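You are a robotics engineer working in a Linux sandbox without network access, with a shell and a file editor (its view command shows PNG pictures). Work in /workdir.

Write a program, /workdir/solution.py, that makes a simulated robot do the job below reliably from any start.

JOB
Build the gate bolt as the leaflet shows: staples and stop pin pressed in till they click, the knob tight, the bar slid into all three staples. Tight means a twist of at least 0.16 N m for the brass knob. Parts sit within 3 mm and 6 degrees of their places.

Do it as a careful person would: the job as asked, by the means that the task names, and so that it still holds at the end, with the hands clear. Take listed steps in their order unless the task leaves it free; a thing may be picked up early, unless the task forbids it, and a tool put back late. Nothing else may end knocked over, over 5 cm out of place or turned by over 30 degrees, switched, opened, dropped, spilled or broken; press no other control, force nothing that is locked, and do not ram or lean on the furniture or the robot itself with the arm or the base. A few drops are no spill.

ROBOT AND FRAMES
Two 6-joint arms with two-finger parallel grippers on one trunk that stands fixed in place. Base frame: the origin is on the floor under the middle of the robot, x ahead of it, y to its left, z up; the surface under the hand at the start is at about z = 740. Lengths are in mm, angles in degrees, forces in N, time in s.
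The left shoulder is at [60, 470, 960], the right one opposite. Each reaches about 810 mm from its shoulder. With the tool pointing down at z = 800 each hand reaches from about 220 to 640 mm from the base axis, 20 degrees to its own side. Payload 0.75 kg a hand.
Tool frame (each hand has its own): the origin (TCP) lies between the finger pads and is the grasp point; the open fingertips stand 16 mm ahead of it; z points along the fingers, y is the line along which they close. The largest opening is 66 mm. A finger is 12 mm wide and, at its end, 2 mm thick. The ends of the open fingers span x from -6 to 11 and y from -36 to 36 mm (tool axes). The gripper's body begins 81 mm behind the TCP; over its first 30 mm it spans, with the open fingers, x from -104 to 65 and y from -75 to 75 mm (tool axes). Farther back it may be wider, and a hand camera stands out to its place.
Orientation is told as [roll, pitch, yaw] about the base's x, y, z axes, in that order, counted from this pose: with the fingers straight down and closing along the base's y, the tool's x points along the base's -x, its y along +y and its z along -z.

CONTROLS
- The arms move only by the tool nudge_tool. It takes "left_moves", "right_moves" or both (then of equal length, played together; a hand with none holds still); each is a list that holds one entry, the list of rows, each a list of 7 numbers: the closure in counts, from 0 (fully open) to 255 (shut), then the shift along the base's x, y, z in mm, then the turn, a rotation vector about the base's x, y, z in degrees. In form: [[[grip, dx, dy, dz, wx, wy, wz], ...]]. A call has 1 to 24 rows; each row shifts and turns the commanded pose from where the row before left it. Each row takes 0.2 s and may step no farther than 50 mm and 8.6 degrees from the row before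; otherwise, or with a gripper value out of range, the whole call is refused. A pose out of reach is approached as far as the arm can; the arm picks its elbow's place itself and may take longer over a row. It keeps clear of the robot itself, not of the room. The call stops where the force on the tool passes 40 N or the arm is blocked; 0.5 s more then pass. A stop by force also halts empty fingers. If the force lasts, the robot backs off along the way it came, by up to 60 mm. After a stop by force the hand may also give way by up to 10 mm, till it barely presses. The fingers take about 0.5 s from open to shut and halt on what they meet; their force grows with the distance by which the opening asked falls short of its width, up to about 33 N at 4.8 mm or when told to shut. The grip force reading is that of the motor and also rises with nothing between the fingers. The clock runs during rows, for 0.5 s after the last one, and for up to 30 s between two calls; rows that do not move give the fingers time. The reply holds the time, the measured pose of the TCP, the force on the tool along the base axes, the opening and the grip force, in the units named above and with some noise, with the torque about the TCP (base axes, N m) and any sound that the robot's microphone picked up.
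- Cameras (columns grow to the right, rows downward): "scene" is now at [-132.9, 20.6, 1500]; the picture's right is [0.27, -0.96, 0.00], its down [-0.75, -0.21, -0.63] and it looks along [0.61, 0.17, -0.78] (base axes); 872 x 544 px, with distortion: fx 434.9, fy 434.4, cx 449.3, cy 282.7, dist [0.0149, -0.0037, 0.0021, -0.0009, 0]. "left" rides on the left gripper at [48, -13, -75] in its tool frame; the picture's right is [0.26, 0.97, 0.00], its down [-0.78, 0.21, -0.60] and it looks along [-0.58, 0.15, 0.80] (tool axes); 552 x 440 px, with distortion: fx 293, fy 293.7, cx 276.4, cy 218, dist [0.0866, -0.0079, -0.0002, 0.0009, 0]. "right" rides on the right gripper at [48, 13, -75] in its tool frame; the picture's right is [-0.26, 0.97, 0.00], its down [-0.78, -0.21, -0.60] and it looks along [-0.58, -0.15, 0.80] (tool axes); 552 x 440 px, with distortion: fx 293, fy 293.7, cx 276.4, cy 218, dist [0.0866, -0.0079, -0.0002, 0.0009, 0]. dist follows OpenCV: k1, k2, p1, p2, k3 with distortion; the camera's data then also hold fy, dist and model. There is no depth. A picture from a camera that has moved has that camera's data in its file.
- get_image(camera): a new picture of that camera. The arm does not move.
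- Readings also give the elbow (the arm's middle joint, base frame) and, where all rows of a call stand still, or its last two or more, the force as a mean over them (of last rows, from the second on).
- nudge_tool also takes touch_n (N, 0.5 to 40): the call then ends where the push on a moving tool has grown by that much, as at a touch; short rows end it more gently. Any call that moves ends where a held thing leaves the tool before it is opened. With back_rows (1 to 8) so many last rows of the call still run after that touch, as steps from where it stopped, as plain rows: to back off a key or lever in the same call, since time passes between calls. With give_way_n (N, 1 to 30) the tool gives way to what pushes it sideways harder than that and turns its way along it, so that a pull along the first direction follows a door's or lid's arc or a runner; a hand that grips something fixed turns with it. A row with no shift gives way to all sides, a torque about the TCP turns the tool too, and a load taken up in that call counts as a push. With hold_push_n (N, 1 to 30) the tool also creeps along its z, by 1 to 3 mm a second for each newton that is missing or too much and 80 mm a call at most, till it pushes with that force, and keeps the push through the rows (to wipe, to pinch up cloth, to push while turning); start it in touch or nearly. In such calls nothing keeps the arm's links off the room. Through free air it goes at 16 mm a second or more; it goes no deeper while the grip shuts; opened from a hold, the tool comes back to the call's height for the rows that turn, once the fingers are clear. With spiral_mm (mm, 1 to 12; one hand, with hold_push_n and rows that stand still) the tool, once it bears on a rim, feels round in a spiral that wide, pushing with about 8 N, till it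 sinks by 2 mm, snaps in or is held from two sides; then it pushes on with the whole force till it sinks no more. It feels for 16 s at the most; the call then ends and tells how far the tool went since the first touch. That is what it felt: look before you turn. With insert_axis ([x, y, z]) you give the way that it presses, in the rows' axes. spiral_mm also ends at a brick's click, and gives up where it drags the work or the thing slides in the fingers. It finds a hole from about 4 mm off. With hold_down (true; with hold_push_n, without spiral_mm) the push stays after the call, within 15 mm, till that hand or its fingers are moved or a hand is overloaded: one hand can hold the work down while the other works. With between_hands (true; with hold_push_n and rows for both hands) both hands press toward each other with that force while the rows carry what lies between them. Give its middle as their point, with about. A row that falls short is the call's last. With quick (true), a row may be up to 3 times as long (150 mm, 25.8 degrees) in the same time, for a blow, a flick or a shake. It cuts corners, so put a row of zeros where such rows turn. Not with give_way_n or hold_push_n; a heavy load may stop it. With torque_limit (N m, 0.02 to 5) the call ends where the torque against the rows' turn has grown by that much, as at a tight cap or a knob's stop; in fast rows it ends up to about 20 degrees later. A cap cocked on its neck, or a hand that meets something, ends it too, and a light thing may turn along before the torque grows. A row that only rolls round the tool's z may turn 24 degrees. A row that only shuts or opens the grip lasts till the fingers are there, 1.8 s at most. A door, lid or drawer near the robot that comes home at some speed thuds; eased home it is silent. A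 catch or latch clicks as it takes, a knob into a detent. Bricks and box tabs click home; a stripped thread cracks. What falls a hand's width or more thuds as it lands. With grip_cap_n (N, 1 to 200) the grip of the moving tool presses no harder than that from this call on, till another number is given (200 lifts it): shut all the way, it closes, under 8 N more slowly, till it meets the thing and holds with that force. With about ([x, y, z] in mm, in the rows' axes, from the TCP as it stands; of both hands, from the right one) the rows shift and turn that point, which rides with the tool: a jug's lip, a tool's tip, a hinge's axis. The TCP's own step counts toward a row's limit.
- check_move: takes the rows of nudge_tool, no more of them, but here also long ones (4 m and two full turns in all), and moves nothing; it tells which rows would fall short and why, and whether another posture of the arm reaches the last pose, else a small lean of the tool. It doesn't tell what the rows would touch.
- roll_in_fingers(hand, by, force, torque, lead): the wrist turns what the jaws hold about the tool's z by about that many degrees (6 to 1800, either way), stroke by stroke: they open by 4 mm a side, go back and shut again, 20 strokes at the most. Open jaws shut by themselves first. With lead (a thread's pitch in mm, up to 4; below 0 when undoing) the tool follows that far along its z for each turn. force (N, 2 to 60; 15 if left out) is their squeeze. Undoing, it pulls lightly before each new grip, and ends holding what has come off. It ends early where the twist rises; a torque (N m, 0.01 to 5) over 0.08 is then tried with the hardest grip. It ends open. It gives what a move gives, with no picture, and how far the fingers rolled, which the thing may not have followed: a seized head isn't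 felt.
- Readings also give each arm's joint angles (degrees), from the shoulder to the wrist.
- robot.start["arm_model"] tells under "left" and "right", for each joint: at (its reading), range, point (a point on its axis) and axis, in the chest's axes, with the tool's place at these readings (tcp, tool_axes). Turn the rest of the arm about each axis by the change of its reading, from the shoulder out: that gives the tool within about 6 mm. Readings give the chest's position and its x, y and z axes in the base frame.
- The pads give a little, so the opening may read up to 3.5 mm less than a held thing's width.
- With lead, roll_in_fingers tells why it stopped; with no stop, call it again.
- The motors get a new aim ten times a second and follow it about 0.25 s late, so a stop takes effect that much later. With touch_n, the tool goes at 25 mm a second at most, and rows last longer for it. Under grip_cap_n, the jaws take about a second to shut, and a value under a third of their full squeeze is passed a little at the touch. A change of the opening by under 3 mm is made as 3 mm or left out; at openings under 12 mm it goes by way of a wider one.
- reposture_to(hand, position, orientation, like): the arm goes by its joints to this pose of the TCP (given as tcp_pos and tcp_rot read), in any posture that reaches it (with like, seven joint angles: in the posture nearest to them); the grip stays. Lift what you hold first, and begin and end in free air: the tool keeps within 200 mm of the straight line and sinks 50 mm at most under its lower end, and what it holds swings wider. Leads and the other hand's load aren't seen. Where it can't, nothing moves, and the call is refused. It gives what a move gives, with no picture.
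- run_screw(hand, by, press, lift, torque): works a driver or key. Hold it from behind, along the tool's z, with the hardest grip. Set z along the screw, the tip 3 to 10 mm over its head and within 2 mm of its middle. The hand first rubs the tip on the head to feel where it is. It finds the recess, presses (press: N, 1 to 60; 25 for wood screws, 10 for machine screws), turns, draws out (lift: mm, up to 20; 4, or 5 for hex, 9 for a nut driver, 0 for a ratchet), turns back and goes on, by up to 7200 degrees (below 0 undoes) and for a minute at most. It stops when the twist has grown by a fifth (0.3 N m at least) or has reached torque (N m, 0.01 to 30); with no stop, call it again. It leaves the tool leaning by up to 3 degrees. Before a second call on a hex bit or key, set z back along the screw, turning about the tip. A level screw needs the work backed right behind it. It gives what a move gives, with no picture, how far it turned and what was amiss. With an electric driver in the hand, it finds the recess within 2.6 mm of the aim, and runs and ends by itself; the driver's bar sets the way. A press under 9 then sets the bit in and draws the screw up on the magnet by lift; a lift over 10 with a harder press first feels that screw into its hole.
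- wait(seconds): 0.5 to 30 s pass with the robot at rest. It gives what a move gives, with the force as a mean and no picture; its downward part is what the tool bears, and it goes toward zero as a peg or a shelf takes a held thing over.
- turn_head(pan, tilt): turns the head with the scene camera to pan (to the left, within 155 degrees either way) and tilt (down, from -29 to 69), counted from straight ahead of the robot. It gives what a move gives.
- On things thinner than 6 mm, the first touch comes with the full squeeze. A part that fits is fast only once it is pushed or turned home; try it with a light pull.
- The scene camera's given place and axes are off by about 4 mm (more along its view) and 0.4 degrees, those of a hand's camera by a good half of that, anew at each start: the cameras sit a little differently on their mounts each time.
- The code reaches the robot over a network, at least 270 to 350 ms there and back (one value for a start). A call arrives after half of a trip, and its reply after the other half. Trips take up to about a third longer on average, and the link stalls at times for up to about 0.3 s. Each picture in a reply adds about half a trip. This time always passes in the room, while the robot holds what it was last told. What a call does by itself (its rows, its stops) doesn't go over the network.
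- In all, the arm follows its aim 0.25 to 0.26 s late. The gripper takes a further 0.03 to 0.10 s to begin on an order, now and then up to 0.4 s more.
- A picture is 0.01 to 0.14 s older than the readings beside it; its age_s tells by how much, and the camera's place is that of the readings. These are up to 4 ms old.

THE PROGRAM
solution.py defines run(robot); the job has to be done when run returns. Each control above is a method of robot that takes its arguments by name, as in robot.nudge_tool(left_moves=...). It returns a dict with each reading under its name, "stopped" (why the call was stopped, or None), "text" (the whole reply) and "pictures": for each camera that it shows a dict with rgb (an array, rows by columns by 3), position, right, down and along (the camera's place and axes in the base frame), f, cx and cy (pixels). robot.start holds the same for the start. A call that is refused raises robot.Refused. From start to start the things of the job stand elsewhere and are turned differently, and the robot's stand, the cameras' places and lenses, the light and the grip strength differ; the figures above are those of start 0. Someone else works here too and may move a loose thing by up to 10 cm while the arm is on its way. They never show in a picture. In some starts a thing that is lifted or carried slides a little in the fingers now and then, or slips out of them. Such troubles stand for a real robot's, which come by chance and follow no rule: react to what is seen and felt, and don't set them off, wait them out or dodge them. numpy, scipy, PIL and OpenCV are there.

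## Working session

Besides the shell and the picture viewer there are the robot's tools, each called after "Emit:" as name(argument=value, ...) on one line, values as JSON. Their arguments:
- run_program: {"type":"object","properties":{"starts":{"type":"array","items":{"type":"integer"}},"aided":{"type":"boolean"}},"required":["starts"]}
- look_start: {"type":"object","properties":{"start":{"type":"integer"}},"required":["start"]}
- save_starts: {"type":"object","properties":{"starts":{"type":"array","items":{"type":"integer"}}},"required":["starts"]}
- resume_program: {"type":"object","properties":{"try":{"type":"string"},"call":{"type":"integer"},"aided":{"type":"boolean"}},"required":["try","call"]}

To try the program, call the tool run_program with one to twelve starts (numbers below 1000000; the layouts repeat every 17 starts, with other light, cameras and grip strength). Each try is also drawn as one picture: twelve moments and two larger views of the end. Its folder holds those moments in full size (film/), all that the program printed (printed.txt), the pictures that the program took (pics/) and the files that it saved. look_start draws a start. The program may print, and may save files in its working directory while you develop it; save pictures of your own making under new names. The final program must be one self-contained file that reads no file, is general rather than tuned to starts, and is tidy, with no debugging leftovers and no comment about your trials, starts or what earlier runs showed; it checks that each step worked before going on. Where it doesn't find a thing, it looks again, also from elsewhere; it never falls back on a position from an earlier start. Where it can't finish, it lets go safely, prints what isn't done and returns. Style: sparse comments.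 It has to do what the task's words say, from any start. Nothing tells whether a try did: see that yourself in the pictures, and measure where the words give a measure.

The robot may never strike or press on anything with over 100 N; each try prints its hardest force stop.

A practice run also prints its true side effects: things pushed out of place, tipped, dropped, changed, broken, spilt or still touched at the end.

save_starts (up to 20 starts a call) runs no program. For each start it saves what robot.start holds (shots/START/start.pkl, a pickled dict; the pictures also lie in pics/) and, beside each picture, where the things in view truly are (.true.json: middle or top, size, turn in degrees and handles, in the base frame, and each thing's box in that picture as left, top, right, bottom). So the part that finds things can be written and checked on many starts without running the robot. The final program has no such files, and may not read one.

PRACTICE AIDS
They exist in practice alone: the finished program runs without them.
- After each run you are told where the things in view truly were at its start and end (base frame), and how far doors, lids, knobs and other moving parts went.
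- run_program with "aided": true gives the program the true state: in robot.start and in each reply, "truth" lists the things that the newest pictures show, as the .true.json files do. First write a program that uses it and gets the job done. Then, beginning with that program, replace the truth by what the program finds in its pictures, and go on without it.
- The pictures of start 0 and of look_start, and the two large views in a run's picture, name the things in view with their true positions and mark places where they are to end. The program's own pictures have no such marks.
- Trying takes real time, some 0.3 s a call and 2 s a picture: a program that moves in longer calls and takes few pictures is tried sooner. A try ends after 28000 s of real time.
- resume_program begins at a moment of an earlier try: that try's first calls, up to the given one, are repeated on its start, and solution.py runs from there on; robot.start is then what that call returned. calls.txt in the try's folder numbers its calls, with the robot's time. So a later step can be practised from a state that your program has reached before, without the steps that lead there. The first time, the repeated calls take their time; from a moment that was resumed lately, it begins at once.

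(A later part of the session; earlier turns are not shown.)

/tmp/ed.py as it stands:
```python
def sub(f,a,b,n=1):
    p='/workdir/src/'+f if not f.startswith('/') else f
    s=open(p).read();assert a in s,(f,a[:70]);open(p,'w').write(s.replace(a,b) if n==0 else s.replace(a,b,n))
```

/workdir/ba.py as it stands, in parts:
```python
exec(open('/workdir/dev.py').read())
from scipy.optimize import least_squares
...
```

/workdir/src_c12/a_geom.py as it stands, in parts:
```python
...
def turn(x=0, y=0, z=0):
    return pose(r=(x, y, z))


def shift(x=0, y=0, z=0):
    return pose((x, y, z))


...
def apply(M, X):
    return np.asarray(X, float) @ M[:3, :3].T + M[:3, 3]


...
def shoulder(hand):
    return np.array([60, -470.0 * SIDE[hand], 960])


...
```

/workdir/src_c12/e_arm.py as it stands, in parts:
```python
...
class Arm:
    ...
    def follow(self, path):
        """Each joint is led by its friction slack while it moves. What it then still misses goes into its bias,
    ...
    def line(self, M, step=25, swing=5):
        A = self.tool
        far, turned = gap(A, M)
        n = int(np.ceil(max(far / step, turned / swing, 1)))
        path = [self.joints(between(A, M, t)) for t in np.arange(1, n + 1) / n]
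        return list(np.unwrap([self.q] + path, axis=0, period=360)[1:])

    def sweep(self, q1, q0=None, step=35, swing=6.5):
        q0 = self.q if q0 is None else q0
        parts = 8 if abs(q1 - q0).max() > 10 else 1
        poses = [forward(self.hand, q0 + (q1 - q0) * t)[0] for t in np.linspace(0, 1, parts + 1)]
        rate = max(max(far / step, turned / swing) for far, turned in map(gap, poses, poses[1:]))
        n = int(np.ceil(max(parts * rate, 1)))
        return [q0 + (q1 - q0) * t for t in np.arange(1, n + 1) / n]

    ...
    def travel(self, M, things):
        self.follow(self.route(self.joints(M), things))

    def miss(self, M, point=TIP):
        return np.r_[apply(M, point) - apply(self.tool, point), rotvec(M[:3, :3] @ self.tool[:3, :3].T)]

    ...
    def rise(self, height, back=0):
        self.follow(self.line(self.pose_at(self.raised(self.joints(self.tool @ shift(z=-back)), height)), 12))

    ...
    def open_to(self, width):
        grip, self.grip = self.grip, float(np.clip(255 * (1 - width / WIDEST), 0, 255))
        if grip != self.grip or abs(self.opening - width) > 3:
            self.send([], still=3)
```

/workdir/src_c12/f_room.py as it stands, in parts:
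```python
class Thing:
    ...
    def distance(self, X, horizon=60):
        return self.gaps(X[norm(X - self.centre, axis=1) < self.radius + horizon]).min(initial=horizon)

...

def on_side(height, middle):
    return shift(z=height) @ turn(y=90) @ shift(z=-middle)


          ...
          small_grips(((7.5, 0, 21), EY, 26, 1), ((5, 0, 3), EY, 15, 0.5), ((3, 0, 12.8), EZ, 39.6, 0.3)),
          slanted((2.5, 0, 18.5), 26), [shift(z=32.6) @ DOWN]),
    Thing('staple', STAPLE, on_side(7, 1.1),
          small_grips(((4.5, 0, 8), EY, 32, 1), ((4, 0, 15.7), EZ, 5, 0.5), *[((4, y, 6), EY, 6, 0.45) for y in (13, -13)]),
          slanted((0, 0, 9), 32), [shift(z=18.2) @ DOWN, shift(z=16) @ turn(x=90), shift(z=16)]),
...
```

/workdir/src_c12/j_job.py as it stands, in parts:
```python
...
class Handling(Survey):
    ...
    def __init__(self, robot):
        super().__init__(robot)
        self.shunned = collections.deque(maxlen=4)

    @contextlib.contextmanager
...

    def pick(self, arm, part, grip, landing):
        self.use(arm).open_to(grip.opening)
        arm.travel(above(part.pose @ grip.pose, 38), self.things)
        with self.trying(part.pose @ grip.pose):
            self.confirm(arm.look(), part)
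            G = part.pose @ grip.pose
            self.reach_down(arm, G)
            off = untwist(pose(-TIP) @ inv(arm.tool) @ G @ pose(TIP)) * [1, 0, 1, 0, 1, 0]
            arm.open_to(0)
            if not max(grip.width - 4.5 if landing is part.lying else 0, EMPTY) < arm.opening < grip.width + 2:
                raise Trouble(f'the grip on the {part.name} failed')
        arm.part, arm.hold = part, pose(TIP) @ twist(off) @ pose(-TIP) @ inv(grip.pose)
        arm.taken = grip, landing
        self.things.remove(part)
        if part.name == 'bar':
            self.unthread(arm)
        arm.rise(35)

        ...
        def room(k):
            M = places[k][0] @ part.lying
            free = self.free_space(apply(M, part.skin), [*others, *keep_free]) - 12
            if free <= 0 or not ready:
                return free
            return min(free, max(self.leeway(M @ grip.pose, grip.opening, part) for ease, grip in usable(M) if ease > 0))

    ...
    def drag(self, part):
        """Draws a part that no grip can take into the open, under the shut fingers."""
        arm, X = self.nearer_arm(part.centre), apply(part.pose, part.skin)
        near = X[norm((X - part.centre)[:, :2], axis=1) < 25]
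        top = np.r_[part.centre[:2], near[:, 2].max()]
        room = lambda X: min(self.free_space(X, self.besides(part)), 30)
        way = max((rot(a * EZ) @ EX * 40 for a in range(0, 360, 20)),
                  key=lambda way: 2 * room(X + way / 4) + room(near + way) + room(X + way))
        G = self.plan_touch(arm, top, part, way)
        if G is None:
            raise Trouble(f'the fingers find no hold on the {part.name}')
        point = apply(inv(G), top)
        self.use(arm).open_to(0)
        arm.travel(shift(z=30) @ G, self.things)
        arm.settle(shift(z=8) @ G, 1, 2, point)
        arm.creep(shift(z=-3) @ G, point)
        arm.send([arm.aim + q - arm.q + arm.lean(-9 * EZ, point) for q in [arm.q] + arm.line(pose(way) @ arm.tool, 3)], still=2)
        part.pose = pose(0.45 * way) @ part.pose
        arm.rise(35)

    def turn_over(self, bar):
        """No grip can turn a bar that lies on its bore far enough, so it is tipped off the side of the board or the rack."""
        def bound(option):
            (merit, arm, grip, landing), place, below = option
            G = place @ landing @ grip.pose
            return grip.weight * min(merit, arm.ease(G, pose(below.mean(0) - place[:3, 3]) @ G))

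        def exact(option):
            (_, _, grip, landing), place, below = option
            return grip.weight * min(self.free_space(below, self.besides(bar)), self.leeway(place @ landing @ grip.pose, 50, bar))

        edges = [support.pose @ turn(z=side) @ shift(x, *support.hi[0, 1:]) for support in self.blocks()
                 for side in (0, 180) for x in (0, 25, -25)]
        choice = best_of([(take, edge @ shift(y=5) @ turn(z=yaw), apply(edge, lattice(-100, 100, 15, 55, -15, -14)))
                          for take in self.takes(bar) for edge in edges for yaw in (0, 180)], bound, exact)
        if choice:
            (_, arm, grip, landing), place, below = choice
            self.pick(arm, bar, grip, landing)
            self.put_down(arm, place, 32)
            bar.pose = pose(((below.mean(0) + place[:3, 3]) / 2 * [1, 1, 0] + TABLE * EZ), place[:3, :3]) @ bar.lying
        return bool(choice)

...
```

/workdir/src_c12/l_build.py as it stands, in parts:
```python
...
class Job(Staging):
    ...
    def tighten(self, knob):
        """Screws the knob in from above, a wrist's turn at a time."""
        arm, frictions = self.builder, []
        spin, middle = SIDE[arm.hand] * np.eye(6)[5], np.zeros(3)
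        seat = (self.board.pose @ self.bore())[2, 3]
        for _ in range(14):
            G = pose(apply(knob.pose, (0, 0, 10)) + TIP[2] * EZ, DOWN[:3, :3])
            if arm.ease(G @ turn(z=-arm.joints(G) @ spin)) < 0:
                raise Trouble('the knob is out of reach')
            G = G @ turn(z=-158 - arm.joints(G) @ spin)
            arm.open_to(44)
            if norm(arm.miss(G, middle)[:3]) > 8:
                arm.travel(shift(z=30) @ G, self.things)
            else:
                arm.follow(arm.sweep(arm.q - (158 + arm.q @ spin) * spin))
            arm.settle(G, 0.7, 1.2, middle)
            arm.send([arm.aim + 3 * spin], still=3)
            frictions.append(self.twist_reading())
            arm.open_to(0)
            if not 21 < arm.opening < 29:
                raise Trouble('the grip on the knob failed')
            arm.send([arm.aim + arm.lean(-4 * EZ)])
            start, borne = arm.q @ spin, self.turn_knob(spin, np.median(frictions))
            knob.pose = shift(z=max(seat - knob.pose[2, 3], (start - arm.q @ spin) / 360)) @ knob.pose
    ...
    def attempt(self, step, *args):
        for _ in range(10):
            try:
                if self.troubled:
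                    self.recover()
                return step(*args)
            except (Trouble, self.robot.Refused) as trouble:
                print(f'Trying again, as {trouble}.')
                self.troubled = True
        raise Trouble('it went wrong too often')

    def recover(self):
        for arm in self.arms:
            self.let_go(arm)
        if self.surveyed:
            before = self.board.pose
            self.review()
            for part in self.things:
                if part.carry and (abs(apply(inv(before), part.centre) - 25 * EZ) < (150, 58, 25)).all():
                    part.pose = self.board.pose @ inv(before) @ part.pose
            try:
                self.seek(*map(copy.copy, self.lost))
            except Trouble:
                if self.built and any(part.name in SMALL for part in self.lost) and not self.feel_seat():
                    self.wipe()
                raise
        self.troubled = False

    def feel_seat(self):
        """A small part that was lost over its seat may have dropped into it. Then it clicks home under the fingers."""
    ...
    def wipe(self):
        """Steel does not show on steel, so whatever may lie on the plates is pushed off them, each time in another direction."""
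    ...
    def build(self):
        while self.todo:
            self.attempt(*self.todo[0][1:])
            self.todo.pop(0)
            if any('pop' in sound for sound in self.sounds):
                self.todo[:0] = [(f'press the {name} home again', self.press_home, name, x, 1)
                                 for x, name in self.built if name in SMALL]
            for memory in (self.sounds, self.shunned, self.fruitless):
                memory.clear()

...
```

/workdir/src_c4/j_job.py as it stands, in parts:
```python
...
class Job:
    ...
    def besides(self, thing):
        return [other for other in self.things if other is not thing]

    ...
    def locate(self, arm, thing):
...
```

```bash
cd /workdir && cat dev.py; cat /tmp/ed.py; cat L S I
```

```text
import sys,pickle,glob,time,json,os
for _f in sorted(glob.glob('/workdir/src/*.py')): exec(compile(open(_f).read(),_f,'exec'))
np.set_printoptions(precision=2,suppress=True,linewidth=170)
def log(*a):
    with open('log.txt','a') as f: print(*a,file=f)
def draw(v,shape,z=2,im=None,col=(0,0,255),M=np.eye(4)):
    if im is None:im=cv2.resize((255*(v.rgb[:,:,::-1]/255)**.75).astype(np.uint8),None,fx=z,fy=z,interpolation=cv2.INTER_CUBIC)
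    for u in v.outline(shape,M)[1]:cv2.circle(im,tuple(np.round(((u+.5)*z-.5)*8).astype(int)),5,col,-1,cv2.LINE_AA,3)
    return im
def cut(im,uv,z,w,h=None):
    h=h or w;return cv2.getRectSubPix(im,(w,h),(float(uv[0]*z),float(uv[1]*z)))
def sheet(ims,cols,out='/workdir/v/a.png'):
    ims=list(ims)
    H=max(i.shape[0] for i in ims);W=max(i.shape[1] for i in ims)
    ims=[np.pad(i,((0,H-i.shape[0]),(0,W-i.shape[1]),(0,0))) for i in ims]
    while len(ims)%cols:ims.append(np.zeros_like(ims[0]))
    cv2.imwrite(out,np.vstack([np.hstack(ims[k:k+cols]) for k in range(0,len(ims),cols)]))
def pack(v):
    return dict(rgb=v.rgb,position=v.told[:3,3],right=v.told[:3,0],down=v.told[:3,1],along=v.told[:3,2],f=v.K[0,0],fy=v.K[1,1],cx=v.K[0,2],cy=v.K[1,2],dist=v.dist,extra={k:getattr(v,k) for k in ('camera','state','eye','opening','tool','hidden') if hasattr(v,k)})
def unpack(p):
    v=View(p);v.__dict__.update(p.get('extra',{}));return v
def roughmask(v):
    m=((v.maps['steel']>.6)&(v.maps['light']<np.percentile(v.maps['light'],2)+1.1)).astype(np.uint8);t=np.zeros_like(m)
    for poly in ([(0,110),(180,110),(180,170),(20,440),(0,440)],[(320,195),(335,162),(380,165),(552,260),(552,440),(380,440)]):
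        p=np.array(poly)
        if v.camera=='right':p=p*[-1,1]+[552,0]
        cv2.fillPoly(t,[p],1)
    v.hidden=cv2.dilate(m&t,np.ones((7,7),np.uint8));return v
class Counted:
    def __init__(s,r,n=0):s.r=r;s.n=n;s.start=r.start;s.Refused=r.Refused
    def __getattr__(s,k):
        if k.startswith('__') or k in('r','truth','last'):raise AttributeError(k)
        f=getattr(s.r,k)
        def g(**a):
            s.n+=1;r=f(**a);s.last=r
            if isinstance(r,dict) and r.get('truth'):s.truth=r['truth']
            return r
        return g
    def __getstate__(s):return {'n':s.n}
    def __setstate__(s,d):s.__dict__.update(d)

KIND={'oak show board':BOARD,'back plate':BACK,'keeper plate':KEEPER,'slide bar':BAR,'guide staple':STAPLE,'brass knob':KNOB,'stop pin':PIN,'plate rest':REST,'staple rack':RACK}
NAME={'oak show board':'board','back plate':'back plate','keeper plate':'keeper plate','slide bar':'bar','guide staple':'staple','brass knob':'knob','stop pin':'pin','plate rest':'rest','staple rack':'rack'}
def from_truth(t):
    n=t['name'];c=np.array(t['centre'],float);Z=turn(z=t['yaw'])
    if n=='leaflet':return None
    if n in('guide staple','brass knob','stop pin'):M=pose(c)@Z@turn(y=90)@shift(z={'g':-1.1,'b':-12.8,'s':-5}[n[0]])
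    elif n=='oak show board':M=pose([c[0],c[1],768])@Z
    elif n=='slide bar':M=pose(c)@Z
    else:M=pose(c)@Z@shift(z=-t['size'][2]/2)
    return KINDS[NAME[n]].at(M)
def snap(a,name):
    v=a.look();pickle.dump(pack(v),open(f'view_{name}.pkl','wb'));return v
def show(a,tag=''):
    r=a.reply;h=a.hand
    log(tag,'tip',apply(a.tool,TIP),'F',np.array(r[h+'_wrist_force']),'M',np.array(r[h+'_moment']),'o',a.opening,'g',r[h+'_grasp_force'],'t',r['t'],'stop',r['stopped'])
def save(name,robot,*state):pickle.dump((robot.n,state),open(f'ck_{name}.pkl','wb'));log('ck',name,robot.n)
def tru(robot,name):
    return [(t['centre'],t['yaw'],t['tilt'],t['foot_top_z']) for t in robot.truth if name in t['name']]
def film(a,name,shapes=()):
    v=snap(a,name);im=draw(v,[],2)
    for s in shapes:im=draw(v,s,2,im)
    cv2.imwrite(f'f_{name}.png',im);return v

def best(a,cands):
    return max(cands,key=lambda c:min(a.ease(c[0]),25)-c[1])[0]
def sound(a):
    t=[l for l in a.reply['text'].split('\n') if not l.startswith(('left','right','chest','head','t:'))]
    if t:log('   TEXT',t)
def load(robot,path):
    n,state=pickle.load(open('/workdir/runs/'+path+'.pkl','rb'));state[0].place_bases();return (Counted(robot,n),*state)
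def resume_arm(robot,h,cal):
    a=Arm(robot,h,cal);a.grip=int(np.clip(255*(1-a.opening/65.9),0,255)) if robot.start[h+'_grasp_force']<10 else 255;return a

# ---- tracing
import traceback
_fit=fit;TR={'job_step':'','n':0,'depth':0,'fits':[],'job':None}
def fit(views,shape,guess,spread,reaches=NEAR,start=None):
    f=_fit(views,shape,guess,spread,reaches,start);TR['fits'].append((views,shape,guess,f));TR['fits']=TR['fits'][-200:];return f
def brief(x):
    if isinstance(x,Arm):return x.hand
    if isinstance(x,Thing):return x.name+str(np.round(x.centre).astype(int))
    if isinstance(x,Grip):return f'grip(z{np.round(x.pose[:3,2],2)},o{x.opening:.0f},w{x.weight:.2f})'
    if isinstance(x,np.ndarray) and x.shape==(4,4):return f'@{np.round(x[:3,3],1)}'
    if isinstance(x,np.ndarray):return str(np.round(x,1)) if x.size<8 else '[..]'
    if isinstance(x,list) and len(x)>4:return ''
    if isinstance(x,(tuple,list)):return '('+','.join(map(brief,x[:4]))+')'
    if isinstance(x,(float,np.floating)):return f'{x:.2f}'
    if isinstance(x,(int,str,bool,np.bool_)) or x is None:return str(x)
    return type(x).__name__
def traced(cls,name,pics=False,after=None):
    if not hasattr(cls,name):return
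    f=getattr(cls,name)
    def g(self,*a,**k):
        n0=self.robot.n;ind='  '*TR['depth'];t0=time.process_time()
        if pics:TR['fits']=[]
        if name=='see_board' and TR['depth']>0 and not pics:return f(self,*a,**k)
        if name in HEAD:log(f'{ind}{n0} > {name}',*map(brief,a))
        TR['depth']+=1;r=None
        try:
            r=f(self,*a,**k);return r
        except Trouble as e:
            r='!! '+str(e);raise
        finally:
            TR['depth']-=1;dt=time.process_time()-t0
            if self.robot.n>n0 or name not in('park','open_to'):log(f'{ind}{n0}-{self.robot.n} {name}',*([] if name in HEAD else map(brief,a)),'=>',brief(r),after(self,a,k) if after else '',f'cpu{dt:.1f}' if dt>1.5 else '')
            if pics and TR['fits']:
                by={}
                for x in TR['fits']:
                    key=(len(x[1]),id(x[0][0].rgb))
                    if key not in by or x[3].score>=by[key][3].score:by[key]=x
                ims={}
                for vs,sh,gs,ft in by.values():
                    log(f'{ind}    fit[{len(sh)}]x{len(TR["fits"])} s={ft.score:.2f} n={ft.count} d=',np.r_[ft.pose[:3,3]-gs[:3,3],rotvec(ft.pose[:3,:3]@gs[:3,:3].T)].round(1))
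                    for v in vs:ims[id(v.rgb)]=draw(v,sh,1.5,ims.get(id(v.rgb)),M=ft.pose)
                for j,im in enumerate(ims.values()):cv2.imwrite(f'f{self.robot.n:04d}_{name}{j}.jpg',im)
                pickle.dump([([pack(v) for v in vs],sh,gs,ft.pose) for vs,sh,gs,ft in by.values()],open(f'v{self.robot.n:04d}_{name}.pkl','wb'))
    g.__name__=name;setattr(cls,name,g)
HEAD=('wipe','feel_seat','pick','move','fetch','insert','press','put_down','pull','slide','recover','seek','make_room','turn_over','drag','tighten','let_go')
for _n in HEAD+('plan_move','park','turn_knob','unthread','choose_builder','calibrate'):traced(Job,_n)
for _n in('examine','confirm','sight','see_bar','knob_height','sight_mark','review','find_bore'):traced(Job,_n,True)
_sb=Job.see_board
def _sb2(job,*v):
    B=job.board.pose;_sb(job,*v);log('  '*TR['depth'],'see_board s=%.2f'%TR['fits'][-1][3].score,untwist(inv(B)@job.board.pose).round(1))
Job.see_board=_sb2
def _miss(a,ar,k):
    pt=k.get('point',next((x for x in ar[1:] if isinstance(x,np.ndarray)),TIP));return f"miss {a.miss(ar[0],pt).round(1)} F{a.reply[a.hand+'_wrist_force']}"
traced(Arm,'settle',after=_miss);traced(Arm,'creep',after=_miss);traced(Arm,'travel',after=lambda a,ar,k:f'q{a.q.round(0)} t{a.reply["t"]}')
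traced(Arm,'shove');traced(Arm,'open_to',after=lambda a,ar,k:f'o={a.opening}')
_read=Arm.read
def _r(a,reply):
    n=len(a.sounds);_read(a,reply)
    if a.sounds[n:] or reply.get('stopped'):log('      ***',a.robot.n,a.sounds[n:],reply.get('stopped'))
Arm.read=_r
def keep(job,name):
    pickle.dump(job,open(f'ck_{name}.pkl','wb'));log('=== ck',name,job.robot.n)
Job.set_knob=Job.g=None
def restore(robot,path):
    job=pickle.load(open('/workdir/runs/'+path+'.pkl','rb'));job.robot.__init__(robot,job.robot.n)
    for t in job.things+job.lost+[a.part for a in(job.left,job.right) if a.part]:
        if t.name in KINDS and t.name not in WOOD:t.__dict__.update(KINDS[t.name].at(t.pose).__dict__)
    job.__dict__.setdefault('shunned',collections.deque(maxlen=4));job.__dict__.setdefault('fruitless',collections.deque(maxlen=60))
    job.__dict__.setdefault('wipes',0);job.__dict__.setdefault('destined',(None,None));job.__dict__.setdefault('surveyed',job.todo[0][0]!='find the board')
    for a in job.arms:
        if not hasattr(a,'field'):a.field=View(job.robot.get_image(camera=a.hand)['pictures'][a.hand]).seen_from(MOUNT[a.hand]).without(fingers(66),4)
    job.things=[ROBOT if t.name=='robot' else t for t in job.things]
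    return job
def truth(job,*names):
    job.robot.get_image(camera='scene')
    log('TRUTH',[(t['name'],t['centre'],t['yaw'],t['tilt'],t['foot_top_z']) for t in job.robot.truth if any(n in t['name'] for n in names)])
def one(job,name):return min((t for t in job.things if t.name==name),key=lambda t:-t.centre[1])
_send=Arm.send
def _s(a,aims,*ar,**k):
    r=_send(a,aims,*ar,**k)
    if TR['job_step']=='screw_the_knob_in' and a.grip==255 and not a.part and a.opening>20:log('         tw',a.robot.n,'q6 %.1f aim %.1f'%(a.q[5],a.aim[5]),a.reply[a.hand+'_moment'],a.reply[a.hand+'_wrist_force'],a.opening)
    if TR.get('verbose') or abs(a.aim-a.q).max()>7:log('       send',a.robot.n,len(aims),'aim',a.aim.round(1),'q',a.q.round(1),'raw',a.reply[a.hand+'_joint angles'],[l for l in a.reply['text'].split('\n') if not l.startswith(('left_','right_','chest','head','t:'))])
    return r
Arm.send=_s
def resync(a):
    q=a.q.copy();r=a.reply;h=a.hand
    a.read(a.robot.reposture_to(hand=h,position=r[h+'_tcp_pos'],orientation=r[h+'_tcp_rot'],like=r[h+'_joint angles']));a.aim=q;a.bias=a.aim-a.q;log('resync',a.bias)
def retry(job,f,n=3):
    for k in range(n):
        try:return f()
        except Trouble as e:
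            log('TROUBLE',e)
            if k==n-1:raise
            for a in(job.left,job.right):
                if a.part:
                    if a.opening>3:raise
                    job.things.append(a.part);a.part=None
                if a.tip[2]<830:a.open_to(40);a.rise(40)

class Enough(Exception):pass
_attempt=Job.attempt
def _att(job,step,*a):
    name=TR['job_step']=job.todo[0][0].replace(' ','_');log('\n#####',name,job.robot.n,'t',job.builder.reply['t'],'real',round(time.time()-TR.setdefault('t0',time.time())),'cpu',round(time.process_time()));keep(job,name)
    def st(*a):
        try:return step(*a)
        except Trouble as e:
            log('TROUBLE',job.robot.n,name,e);TR['troubles']=TR.get('troubles',0)+1
            if TR['troubles']>TR.get('patience',14) or job.robot.n>3000:raise Enough(str(e))
            raise
    return _attempt(job,st,*a)
Job.attempt=_att
def print(*a,**k):
    import builtins
    if not(a and str(a[0]).startswith(('Trying','The knob bore'))):builtins.print(*a,**k)
def final(job):
    r=job.robot.get_image(camera='scene')
    if r.get('truth'):
        b=[t for t in r['truth'] if 'board' in t['name']][0];B=pose((*b['centre'][:2],768),(0,0,b['yaw']))
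        log('FINAL',[(NAME.get(t['name']),apply(inv(B),t['centre']).round(1).tolist(),t['tilt']) for t in r['truth'] if NAME.get(t['name']) not in(None,)+WOOD])
def go(robot,path=None,until=None):
    job=restore(robot,path) if path else Job(Counted(robot))
    if path:
        job.todo=[('screw the knob in',) if t[0]=='tighten the knob' else t for t in job.todo if t[0]!='set the knob']
        steps=list(job.steps());job.todo=[([s for s in steps if s[0]==t[0]]+[t])[0] for t in job.todo]
    if until:job.todo=job.todo[:[s[0] for s in job.todo].index(until)+1]
    try:job.build();print('BUILT');log('BUILT')
    except (Trouble,Enough) as e:print('GAVE UP',job.todo[0][0],e);log('GAVE UP',e)
    except Exception:log(traceback.format_exc());print('CRASH',traceback.format_exc()[-300:])
    keep(job,'end');job.withdraw();final(job);return job
Job.g=lambda s:None
_follow=Arm.follow;_travel=Arm.travel
def _tv(a,M,things):
    J=TR.get('inject')
    if J and a.part and TR['job_step'] not in J['done'] and J['rng'].random()<J['p'] and J['n']<J['most']:
        path=a.route(a.joints(M),things);B=[t for t in things if t.name=='board'][0]
        if B.distance(apply(M,TIP)[None],200)<90 and norm((apply(M,TIP)-B.centre)[:2])<200 and TR['job_step']!='bring_the_board_within_reach':
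            k=max(1,int(round(len(path)*J['rng'].uniform(.6,1.05))));a.follow(path[:k]);J['done'].add(TR['job_step']);J['n']+=1
            where=apply(inv(B.pose)@a.tool@a.hold,a.part.middle)
            a.open_to(a.opening+14);a.follow(a.line(shift(z=25)@a.tool));a.open_to(0)
            r=a.robot.get_image(camera='scene');T=[(apply(inv(B.pose),t['centre']).round().tolist(),t['tilt']) for t in r.get('truth',[]) if NAME.get(t['name'])==a.part.name]
            log('INJECT',a.robot.n,a.part.name,'at',where.round(),'truth',T);raise Trouble('injected drop')
    return _travel(a,M,things)
Arm.travel=_tv
def inject(robot,p,most):
    TR['inject']=dict(p=p,most=most,n=0,done=set(),rng=np.random.default_rng(int(os.getcwd().split('start')[-1])));TR['patience']=22

_insert=Job.insert
def _ins(job,seat,*a,**k):
    J=TR.get('onplate');arm=job.builder
    if J and arm.part.name=='staple' and TR['job_step'] not in J['done']:
        J['done'].add(TR['job_step']);B=job.board;r=J['rng']
        near=r.random()<.25;off=pose(B.pose[:3,:3]@[r.uniform(-22,22),r.uniform(-14,14),0]*(not near))
        arm.travel(off@job.over(seat,r.uniform(28,40)),job.things)
        if near:arm.settle(job.over(seat,26),1,2);job.sight();arm.settle(job.over(seat,19),1,2)
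        where=apply(inv(B.pose)@arm.tool@arm.hold,arm.part.middle)
        arm.open_to(arm.opening+14);arm.follow(arm.line(shift(z=25)@arm.tool));arm.open_to(0)
        where_is(job,'INJECT %s at %s'%(arm.part.name,where.round()));raise Trouble('injected drop')
    return _insert(job,seat,*a,**k)
Job.insert=_ins
def where_is(job,tag):
    r=job.robot.get_image(camera='scene');B=job.board
    log(tag,job.robot.n,'truth',[(NAME[t['name']],apply(inv(B.pose),t['centre']).round().tolist(),t['tilt']) for t in r.get('truth',[]) if NAME.get(t['name']) in('staple','board') and norm(apply(inv(B.pose),t['centre'])[:2]/[200,130])<1.3])
_wipe=Job.wipe
def _wp(job):
    _wipe(job);job.park(job.builder);where_is(job,'WIPED')
Job.wipe=_wp
def onplate(robot):
    TR['onplate']=dict(done=set(),rng=np.random.default_rng(int(os.getcwd().split('start')[-1])));TR['patience']=22
def again(robot,path,n):
    """go on from a checkpoint's knowledge at another call of the same try"""
    job=restore(robot,path);job.robot.n=n
    for a in job.arms:
        a.read(robot.start);a.aim=a.q+a.bias;a.grip=float(np.clip(255*(1-a.opening/WIDEST),0,255))
    job.troubled=True;pickle.dump(job,open('ck_again.pkl','wb'));return go(robot,os.path.basename(os.getcwd())+'/ck_again')
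_tv1=Arm.travel
def _tv2(a,M,things):
    J=TR.get('scatter')
    if J and a.part and a.part.name!='board' and TR['job_step'] not in J['done'] and J['rng'].random()<J['p'].get(a.part.name,0):
        path=a.route(a.joints(M),things);k=max(1,int(len(path)*J['rng'].uniform(0,.9)));J['done'].add(TR['job_step'])
        a.follow(path[:k]);where=apply(a.tool@a.hold,a.part.middle)
        a.grip=float(np.clip(255*(1-(a.opening+16)/WIDEST),0,255));a.follow(path[k:k+5] or path[-1:]);a.follow(a.line(shift(z=20)@a.tool));a.open_to(0)
        a.robot.wait(seconds=3);r=a.robot.get_image(camera='scene');T=[(t['centre'],t['tilt']) for t in r.get('truth',[]) if NAME.get(t['name'])==a.part.name]
        log('INJECT',a.robot.n,a.part.name,'at',where.round(),'truth',T);raise Trouble('injected drop')
    return _tv1(a,M,things)
Arm.travel=_tv2
def scatter(robot,**p):
    TR['scatter']=dict(p={k.replace('_',' '):v for k,v in p.items()},done=set(),rng=np.random.default_rng(int(os.getcwd().split('start')[-1])));TR['patience']=22
def sub(f,a,b,n=1):
    p='/workdir/src/'+f if not f.startswith('/') else f
    s=open(p).read();assert a in s,(f,a[:70]);open(p,'w').write(s.replace(a,b) if n==0 else s.replace(a,b,n))
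#!/bin/bash
# L run [grep -v pattern]
cat /workdir/runs/$1*/log.txt | grep -Ev "park .* None|${2:-zzzz}" | sed 's/(board[^)]*) //; s/=> None//; s/  */ /2g' | cut -c1-${W:-170}
#!/bin/bash
# S run: summary of all starts of a run
for d in /workdir/runs/$1_start*; do echo "== $(basename $d) $(grep -E '^BUILT|^GAVE|Traceback' $d/log.txt | head -1) $(grep '^#####' $d/log.txt | tail -1 | cut -d' ' -f3-)"
grep -E 'TROUBLE|pop|crack|force|drag |turn_over |make_room ' $d/log.txt | grep -v '=>' | sed 's/the \(left\|right\) arm was stopped: stopped in row [0-9]* ([a-z ]*): //; s/; the commanded.*//; s/^ *//' | cut -c1-120
grep FINAL $d/log.txt | python3 -c "
import sys
for l in sys.stdin:
    F=eval(l[6:]);W={'back plate':[(-10,0,2)],'keeper plate':[(102,0,2)],'bar':[(20,0,11)],'staple':[(x,0,6) for x in(-55,35,102)],'knob':[(2,0,29)],'pin':[(-125,0,3)]}
    e=[(min(sum((a-b)**2 for a,b in zip(p,w))**.5 for w in W[n]),n,p,t) for n,p,t in F]
    print('   n',len(F),'worst',[(round(x[0],1),)+x[1:] for x in sorted(e)[::-1][:8] if x[0]>2.2 or x==max(e) or x[3]%180>3 or abs(x[2][2]-W[x[1]][0][2])>.5])"
done
#!/bin/bash
for d in "$@"; do echo == $d; grep -E 'INJECT|WIPED|TROUBLE|> drag|pop|seek => !!' runs/$d/log.txt | grep -v 'injected drop' | grep -v 'recover =>' | sed "s/('board', \[-\?[0-2].0, -\?[0-2].0[^)]*),* *//; s/('staple', \[[-0-9., ]*, 6.0\], 0),* *//g; s/the \(left\|right\) arm was stopped: stopped in row [0-9]* ([a-z ]*): //; s/; the commanded.*//; s/^ *//; s/\.0\b//g; s/'staple', //g; s/truth//; s/cpu.*//; s/=> !! the//" | cut -c1-130; done
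```

```bash
cd /workdir && rm -rf src_c13 && cp -r src src_c13 && cd /tmp && cat > /tmp/e1.py <<'EOF'
from ed import sub
sub('l_build.py','''            arm.open_to(44)
            if norm(arm.miss(G, middle)[:3]) > 8:
                arm.travel(shift(z=30) @ G, self.things)
            else:
                arm.follow(arm.sweep(arm.q - (158 + arm.q @ spin) * spin))
''','''            arm.open_to(42)
            if norm(arm.miss(G, middle)[:3]) > 8:
                arm.travel(shift(z=30) @ G, self.things)
            else:
                arm.follow(arm.line(shift(z=14) @ arm.tool))
                arm.follow(arm.sweep(arm.q - (158 + arm.q @ spin) * spin))
''')
sub('l_build.py','''        arm.open_to(44)
        arm.rise(40)''','''        arm.open_to(42)
        arm.rise(40)''')
sub('f_room.py','''def on_side(height, middle):
    return shift(z=height) @ turn(y=90) @ shift(z=-middle)''','''def on_side(height, middle, tilt=90):
    return shift(z=height) @ turn(y=tilt) @ shift(z=-middle)''')
sub('f_room.py','[shift(z=32.6) @ DOWN]),','[shift(z=32.6) @ DOWN, on_side(18.7, 12.8, 130)]),')
sub('f_room.py','((4, y, 6), EY, 6, 0.45)','((4, y, 3), EY, 6, 0.45)')
sub('j_job.py','''        self.shunned = collections.deque(maxlen=4)
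''','''        self.shunned, self.fumbled = collections.deque(maxlen=4), []
''')
sub('j_job.py','''    def pick(self, arm, part, grip, landing):
''','''    def pick(self, arm, part, grip, landing):
        self.fumbled.append(part)
''')
sub('j_job.py','''        self.things.remove(part)
        if part.name == 'bar':''','''        self.things.remove(part)
        self.fumbled.clear()
        if part.name == 'bar':''')
sub('j_job.py','''                  key=lambda way: 2 * room(X + way / 4) + room(near + way) + room(X + way))''',
'''                  key=lambda way: 2 * room(X + way / 4) + room(near + way) + room(X + way) - norm(top + way - shoulder(arm.hand)) / 20)''')
sub('j_job.py','''    def turn_over(self, bar):''','''    def disentangle(self, part):
        """When a part keeps eluding the fingers, a neighbour may have moved into their way. If that is not it, it is drawn aside."""
        if self.fumbled.count(part) == 2:
            for other in self.besides(part):
                if other.carry and other.distance(apply(part.pose, part.skin)) < 50:
                    with contextlib.suppress(Trouble):
                        self.locate(other)
                    if other in self.lost:
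                        self.lost.remove(other)
                        self.things.append(other)
        elif self.fumbled.count(part) > 3 and part in self.things:
            self.fumbled.clear()
            self.locate(part)
            self.drag(part)

    def turn_over(self, bar):''')
sub('l_build.py','''                    self.wipe()
                raise
''','''                    self.wipe()
                raise
            if self.fumbled:
                self.disentangle(self.fumbled[-1])
''')
sub('l_build.py','for memory in (self.sounds, self.shunned, self.fruitless):','for memory in (self.sounds, self.shunned, self.fruitless, self.fumbled):')
sub('l_build.py','''        for _ in range(10):
            try:''','''        for _ in range(14):
            try:''')
sub('/workdir/dev.py',"job.__dict__.setdefault('wipes',0);","job.__dict__.setdefault('wipes',0);job.__dict__.setdefault('fumbled',[]);")
sub('/workdir/dev.py',"HEAD=('wipe',","HEAD=('disentangle','wipe',")
EOF
python3 /tmp/e1.py && python3 /tmp/lint.py; cd /workdir; cat solution.py; cat src/k_board.py
```

```text
unused globals ['run']
unused methods []
unused attrs set()
2210 lines {120: 53, 130: 2, 140: 0, 150: 0}
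import sys;sys.path.insert(0,'/workdir')
from dev import *
def run(robot):
    scatter(robot,knob=.9,pin=.9,bar=.6,back_plate=.5,keeper_plate=.5,staple=.2);go(robot)


# Places along the board's axis where the builder works, and how far from its shoulder they may be:
# with the board across its line of sight, and with the board in that line.
STATIONS = np.array([(-10, 575, 620), (102, 575, 620), (2, 560, 560), (-163, 570, 620), (-180, 600, 630), (PIN_X, 610, 610),
                     (-55, 535, 690), (35, 535, 690), (102, 535, 690)], float)
EDGE = np.unique(lattice(-150, 150, -58, 58, 0, 1, 15)[:, :2], axis=0) @ (1, 1j)
EDGE = EDGE[(abs(EDGE.real) == 150) | (abs(EDGE.imag) == 58)]
CORNERS = abs(EDGE) == abs(EDGE).max()
PEGS = np.array([x + 1j * y for x in (PEG_X[0], PEG_X[-1]) for y in (-PEG_Y, PEG_Y)])
PASSAGE = np.array([300 - 60j, 300, 300 + 60j, 350 - 50j, 350, 350 + 50j, 410])
COMPASS = np.exp(2j * np.pi * np.arange(16) / 16)
DRAG_RADIUS = 125.0
Pull = collections.namedtuple('Pull', 'hand peg way track')


def footprint(thing):
    """A function that gives the distances of points from the rectangle that a thing covers."""
    (x, y), size, yaw = cv2.minAreaRect(apply(thing.pose, thing.corners)[:, :2].astype(np.float32))

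    def distance(z):
        z = (z - complex(x, y)) * np.exp(-1j * yaw * RAD)
        return np.hypot(np.maximum(abs(z.real) - size[0] / 2, 0), np.maximum(abs(z.imag) - size[1] / 2, 0))
    return distance


def shortfall(hand, centre, axis, leaflet):
    """By how much the board's place misses what an arm needs to do the whole job. Below zero, there is that much to spare."""
    z = centre[:, None] + axis[:, None] * STATIONS[:, 0] - flat(shoulder(hand))
    along = abs((z / axis[:, None]).real) / abs(z)
    far = abs(z) - STATIONS[:, 1] - (STATIONS[:, 2] - STATIONS[:, 1]) * along ** np.where(STATIONS[:, 2] < 690, 2, 1)
    room = np.array([25, 95, 140, 95]) - leaflet(centre[:, None] + axis[:, None] * np.array([-260, -170, 0, 110]))
    return np.c_[far, 340 - abs(z), 300 * (along[:, -3:] - 0.85), room].max(1)


def plan_pulls(hand, board, things, table):
    """The cheapest way to pull the board to an arm by its pegs: the cost, the pulls and the parts in their way."""
    others = [thing for thing in things if thing is not board and thing is not ROBOT]
    prints = [footprint(thing) for thing in others]
    leaflet = prints[[thing.name for thing in others].index('leaflet')]
    centre, axis = np.array([flat(board.pose[:, 3])]), np.array([flat(board.pose[:, 0])])
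    if shortfall(hand, centre, axis, leaflet)[0] < 0:
        return 0, [], []
    margins = [min(16, distance(centre + axis * EDGE).min() - 1.5) for distance in prints]
    brink = min(0, inland(table, centre + axis * EDGE).min() - 1.5)
    fixed = np.array([not thing.carry for thing in others])
    beam, best = [(0, centre[0], axis[0], np.zeros(len(others), bool), [])], None
    for _ in range(4):
        moves = [(node, puller, peg, way) for node in beam for puller in SIDE for peg in PEGS for way in COMPASS
                 if abs(node[1] + node[2] * peg - flat(shoulder(puller))) < 665]
        if not moves:
            break
        cost, centre, axis, met = (np.array([move[0][k] for move in moves]) for k in range(4))
        base, peg, way = np.array([(flat(shoulder(puller)), peg, 12 * way) for _, puller, peg, way in moves]).T
        alive, track, nodes = np.ones(len(moves), bool), [], []
        for n in range(1, 19):
            lever = axis * peg
            axis = axis * np.exp(1j * (lever.conj() * way).imag / (DRAG_RADIUS ** 2 + abs(lever) ** 2))
            centre = centre + lever + way - axis * peg
            track.append((centre, axis))
            edge = centre[:, None] + axis[:, None] * EDGE
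            met = met | np.array([distance(edge).min(1) < max(margin, 0.5) for distance, margin in zip(prints, margins)]).T
            alive &= ~met[:, fixed].any(1) & (inland(table, edge[:, CORNERS]).min(1) > brink)
            alive &= abs(centre + axis * peg - base) < 665
            total, short = cost + 1 + n / 25 + 0.7 * met.sum(1), shortfall(hand, centre, axis, leaflet) + 14
            z = (PASSAGE - centre[:, None]) / axis[:, None]
            barred = ((abs(z.real) < 185) & (abs(z.imag) < 93)).mean(1)
            rank = total + np.maximum(short, 0) / 20 + np.maximum(short, -20) / 40 + 3 * barred ** 2
            nodes += [(rank[k], short[k], n, k, total[k] - 0.7 * met[k].sum(), centre[k], axis[k], met[k])
                      for k in np.flatnonzero(alive)]
        beam, seen = [], set()
        for rank, short, n, k, spent, c, a, hit in sorted(nodes, key=lambda node: node[0]):
            cell = (round(c.real / 35), round(c.imag / 35), round(np.angle(a) / 0.2))
            if (short < 0 and (not best or rank < best[0])) or (cell not in seen and len(beam) < 30):
                node, puller, grabbed, towards = moves[k]
                pulls = node[4] + [Pull(puller, grabbed, 12 * n * towards, [(cs[k], axes[k]) for cs, axes in track[:n]])]
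                if short < 0 and (not best or rank < best[0]):
                    best = rank, pulls, [thing for thing, h in zip(others, hit) if h]
                beam.append((spent, c, a, hit, pulls))
                seen.add(cell)
        if best and best[0] < min(node[0] for node in beam) + 1:
            break
    return best


class Staging(Handling):
    """Brings the board within the builder's reach."""

    def board_at(self, centre, axis):
        return self.board.laid_at((centre.real, centre.imag), np.angle(axis) / RAD)

    def choose_builder(self):
        def cost(arm):
            plan = plan_pulls(arm.hand, self.board, self.things, self.table)
            far = [part for part in self.things if part.carry and abs(flat(part.centre - shoulder(arm.hand))) > 600]
            return (plan[0] if plan else 100) + sum(1.8 if part.name in LEANING else 0.5 for part in far)
        self.builder = min(self.arms, key=cost)

    def pull(self, pull):
        arm, way = self.arms[pull.hand == 'right'], shift(pull.way.real, pull.way.imag)
        peg = lambda: apply(self.board.pose, (pull.peg.real, pull.peg.imag, 1.5))
        outward = heading(peg() + way[:3, 3] / 2 - shoulder(arm.hand))
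        options = [grip for yaw in (90, 60, 120)
                   for grip in grips(peg(), -EZ, rot((outward + yaw) * EZ) @ EX, 6, LEANS, (8,), rise=4.9)]
        ends = lambda grip: (grip.pose, way @ grip.pose)
        grip = best_of(options, lambda grip: grip.weight * min(arm.ease(*ends(grip)), 14),
                       lambda grip: grip.weight * (6 + min(self.leeway(M, grip.opening, self.board) for M in ends(grip))))
        if grip is None:
            raise Trouble('the board is out of reach')
        G = inv(self.board.pose) @ grip.pose
        self.use(arm).open_to(grip.opening)
        arm.travel(shift(z=38) @ grip.pose, self.things)
        with self.trying(grip.pose):
            self.see_board(arm.look())
            G = self.board.pose @ G
            self.reach_down(arm, G)
            arm.open_to(0)
            if not EMPTY < arm.opening < 8:
                raise Trouble('the grip on the peg failed')
        self.board.mark = None
        try:
            arm.glide(G, way @ G, 25)
        finally:
            done = min(gap(arm.tool, G)[0] / abs(pull.way), 1)
            self.board.pose = self.board_at(*pull.track[round(done * (len(pull.track) - 1))]).pose
        arm.open_to(grip.opening)
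        arm.rise(40)
        self.find_board(arm)

    def bring_board(self):
        for _ in range(12):
            plan = plan_pulls(self.builder.hand, self.board, self.things, self.table)
            if not plan:
                break
            _, pulls, in_the_way = plan
            if not pulls:
                return self.calibrate(self.builder, [self.board], 4)
            lane = [self.board_at(*state) for pull in pulls for state in pull.track[::-3]]
            for part in in_the_way:
                self.locate(part)
                if not self.move(part, part.mount[:2], lane):
                    raise Trouble(f'there is no room for the {part.name}')
            if not in_the_way:
                self.pull(pulls[0])
        raise Trouble('the board cannot be brought within reach')
```

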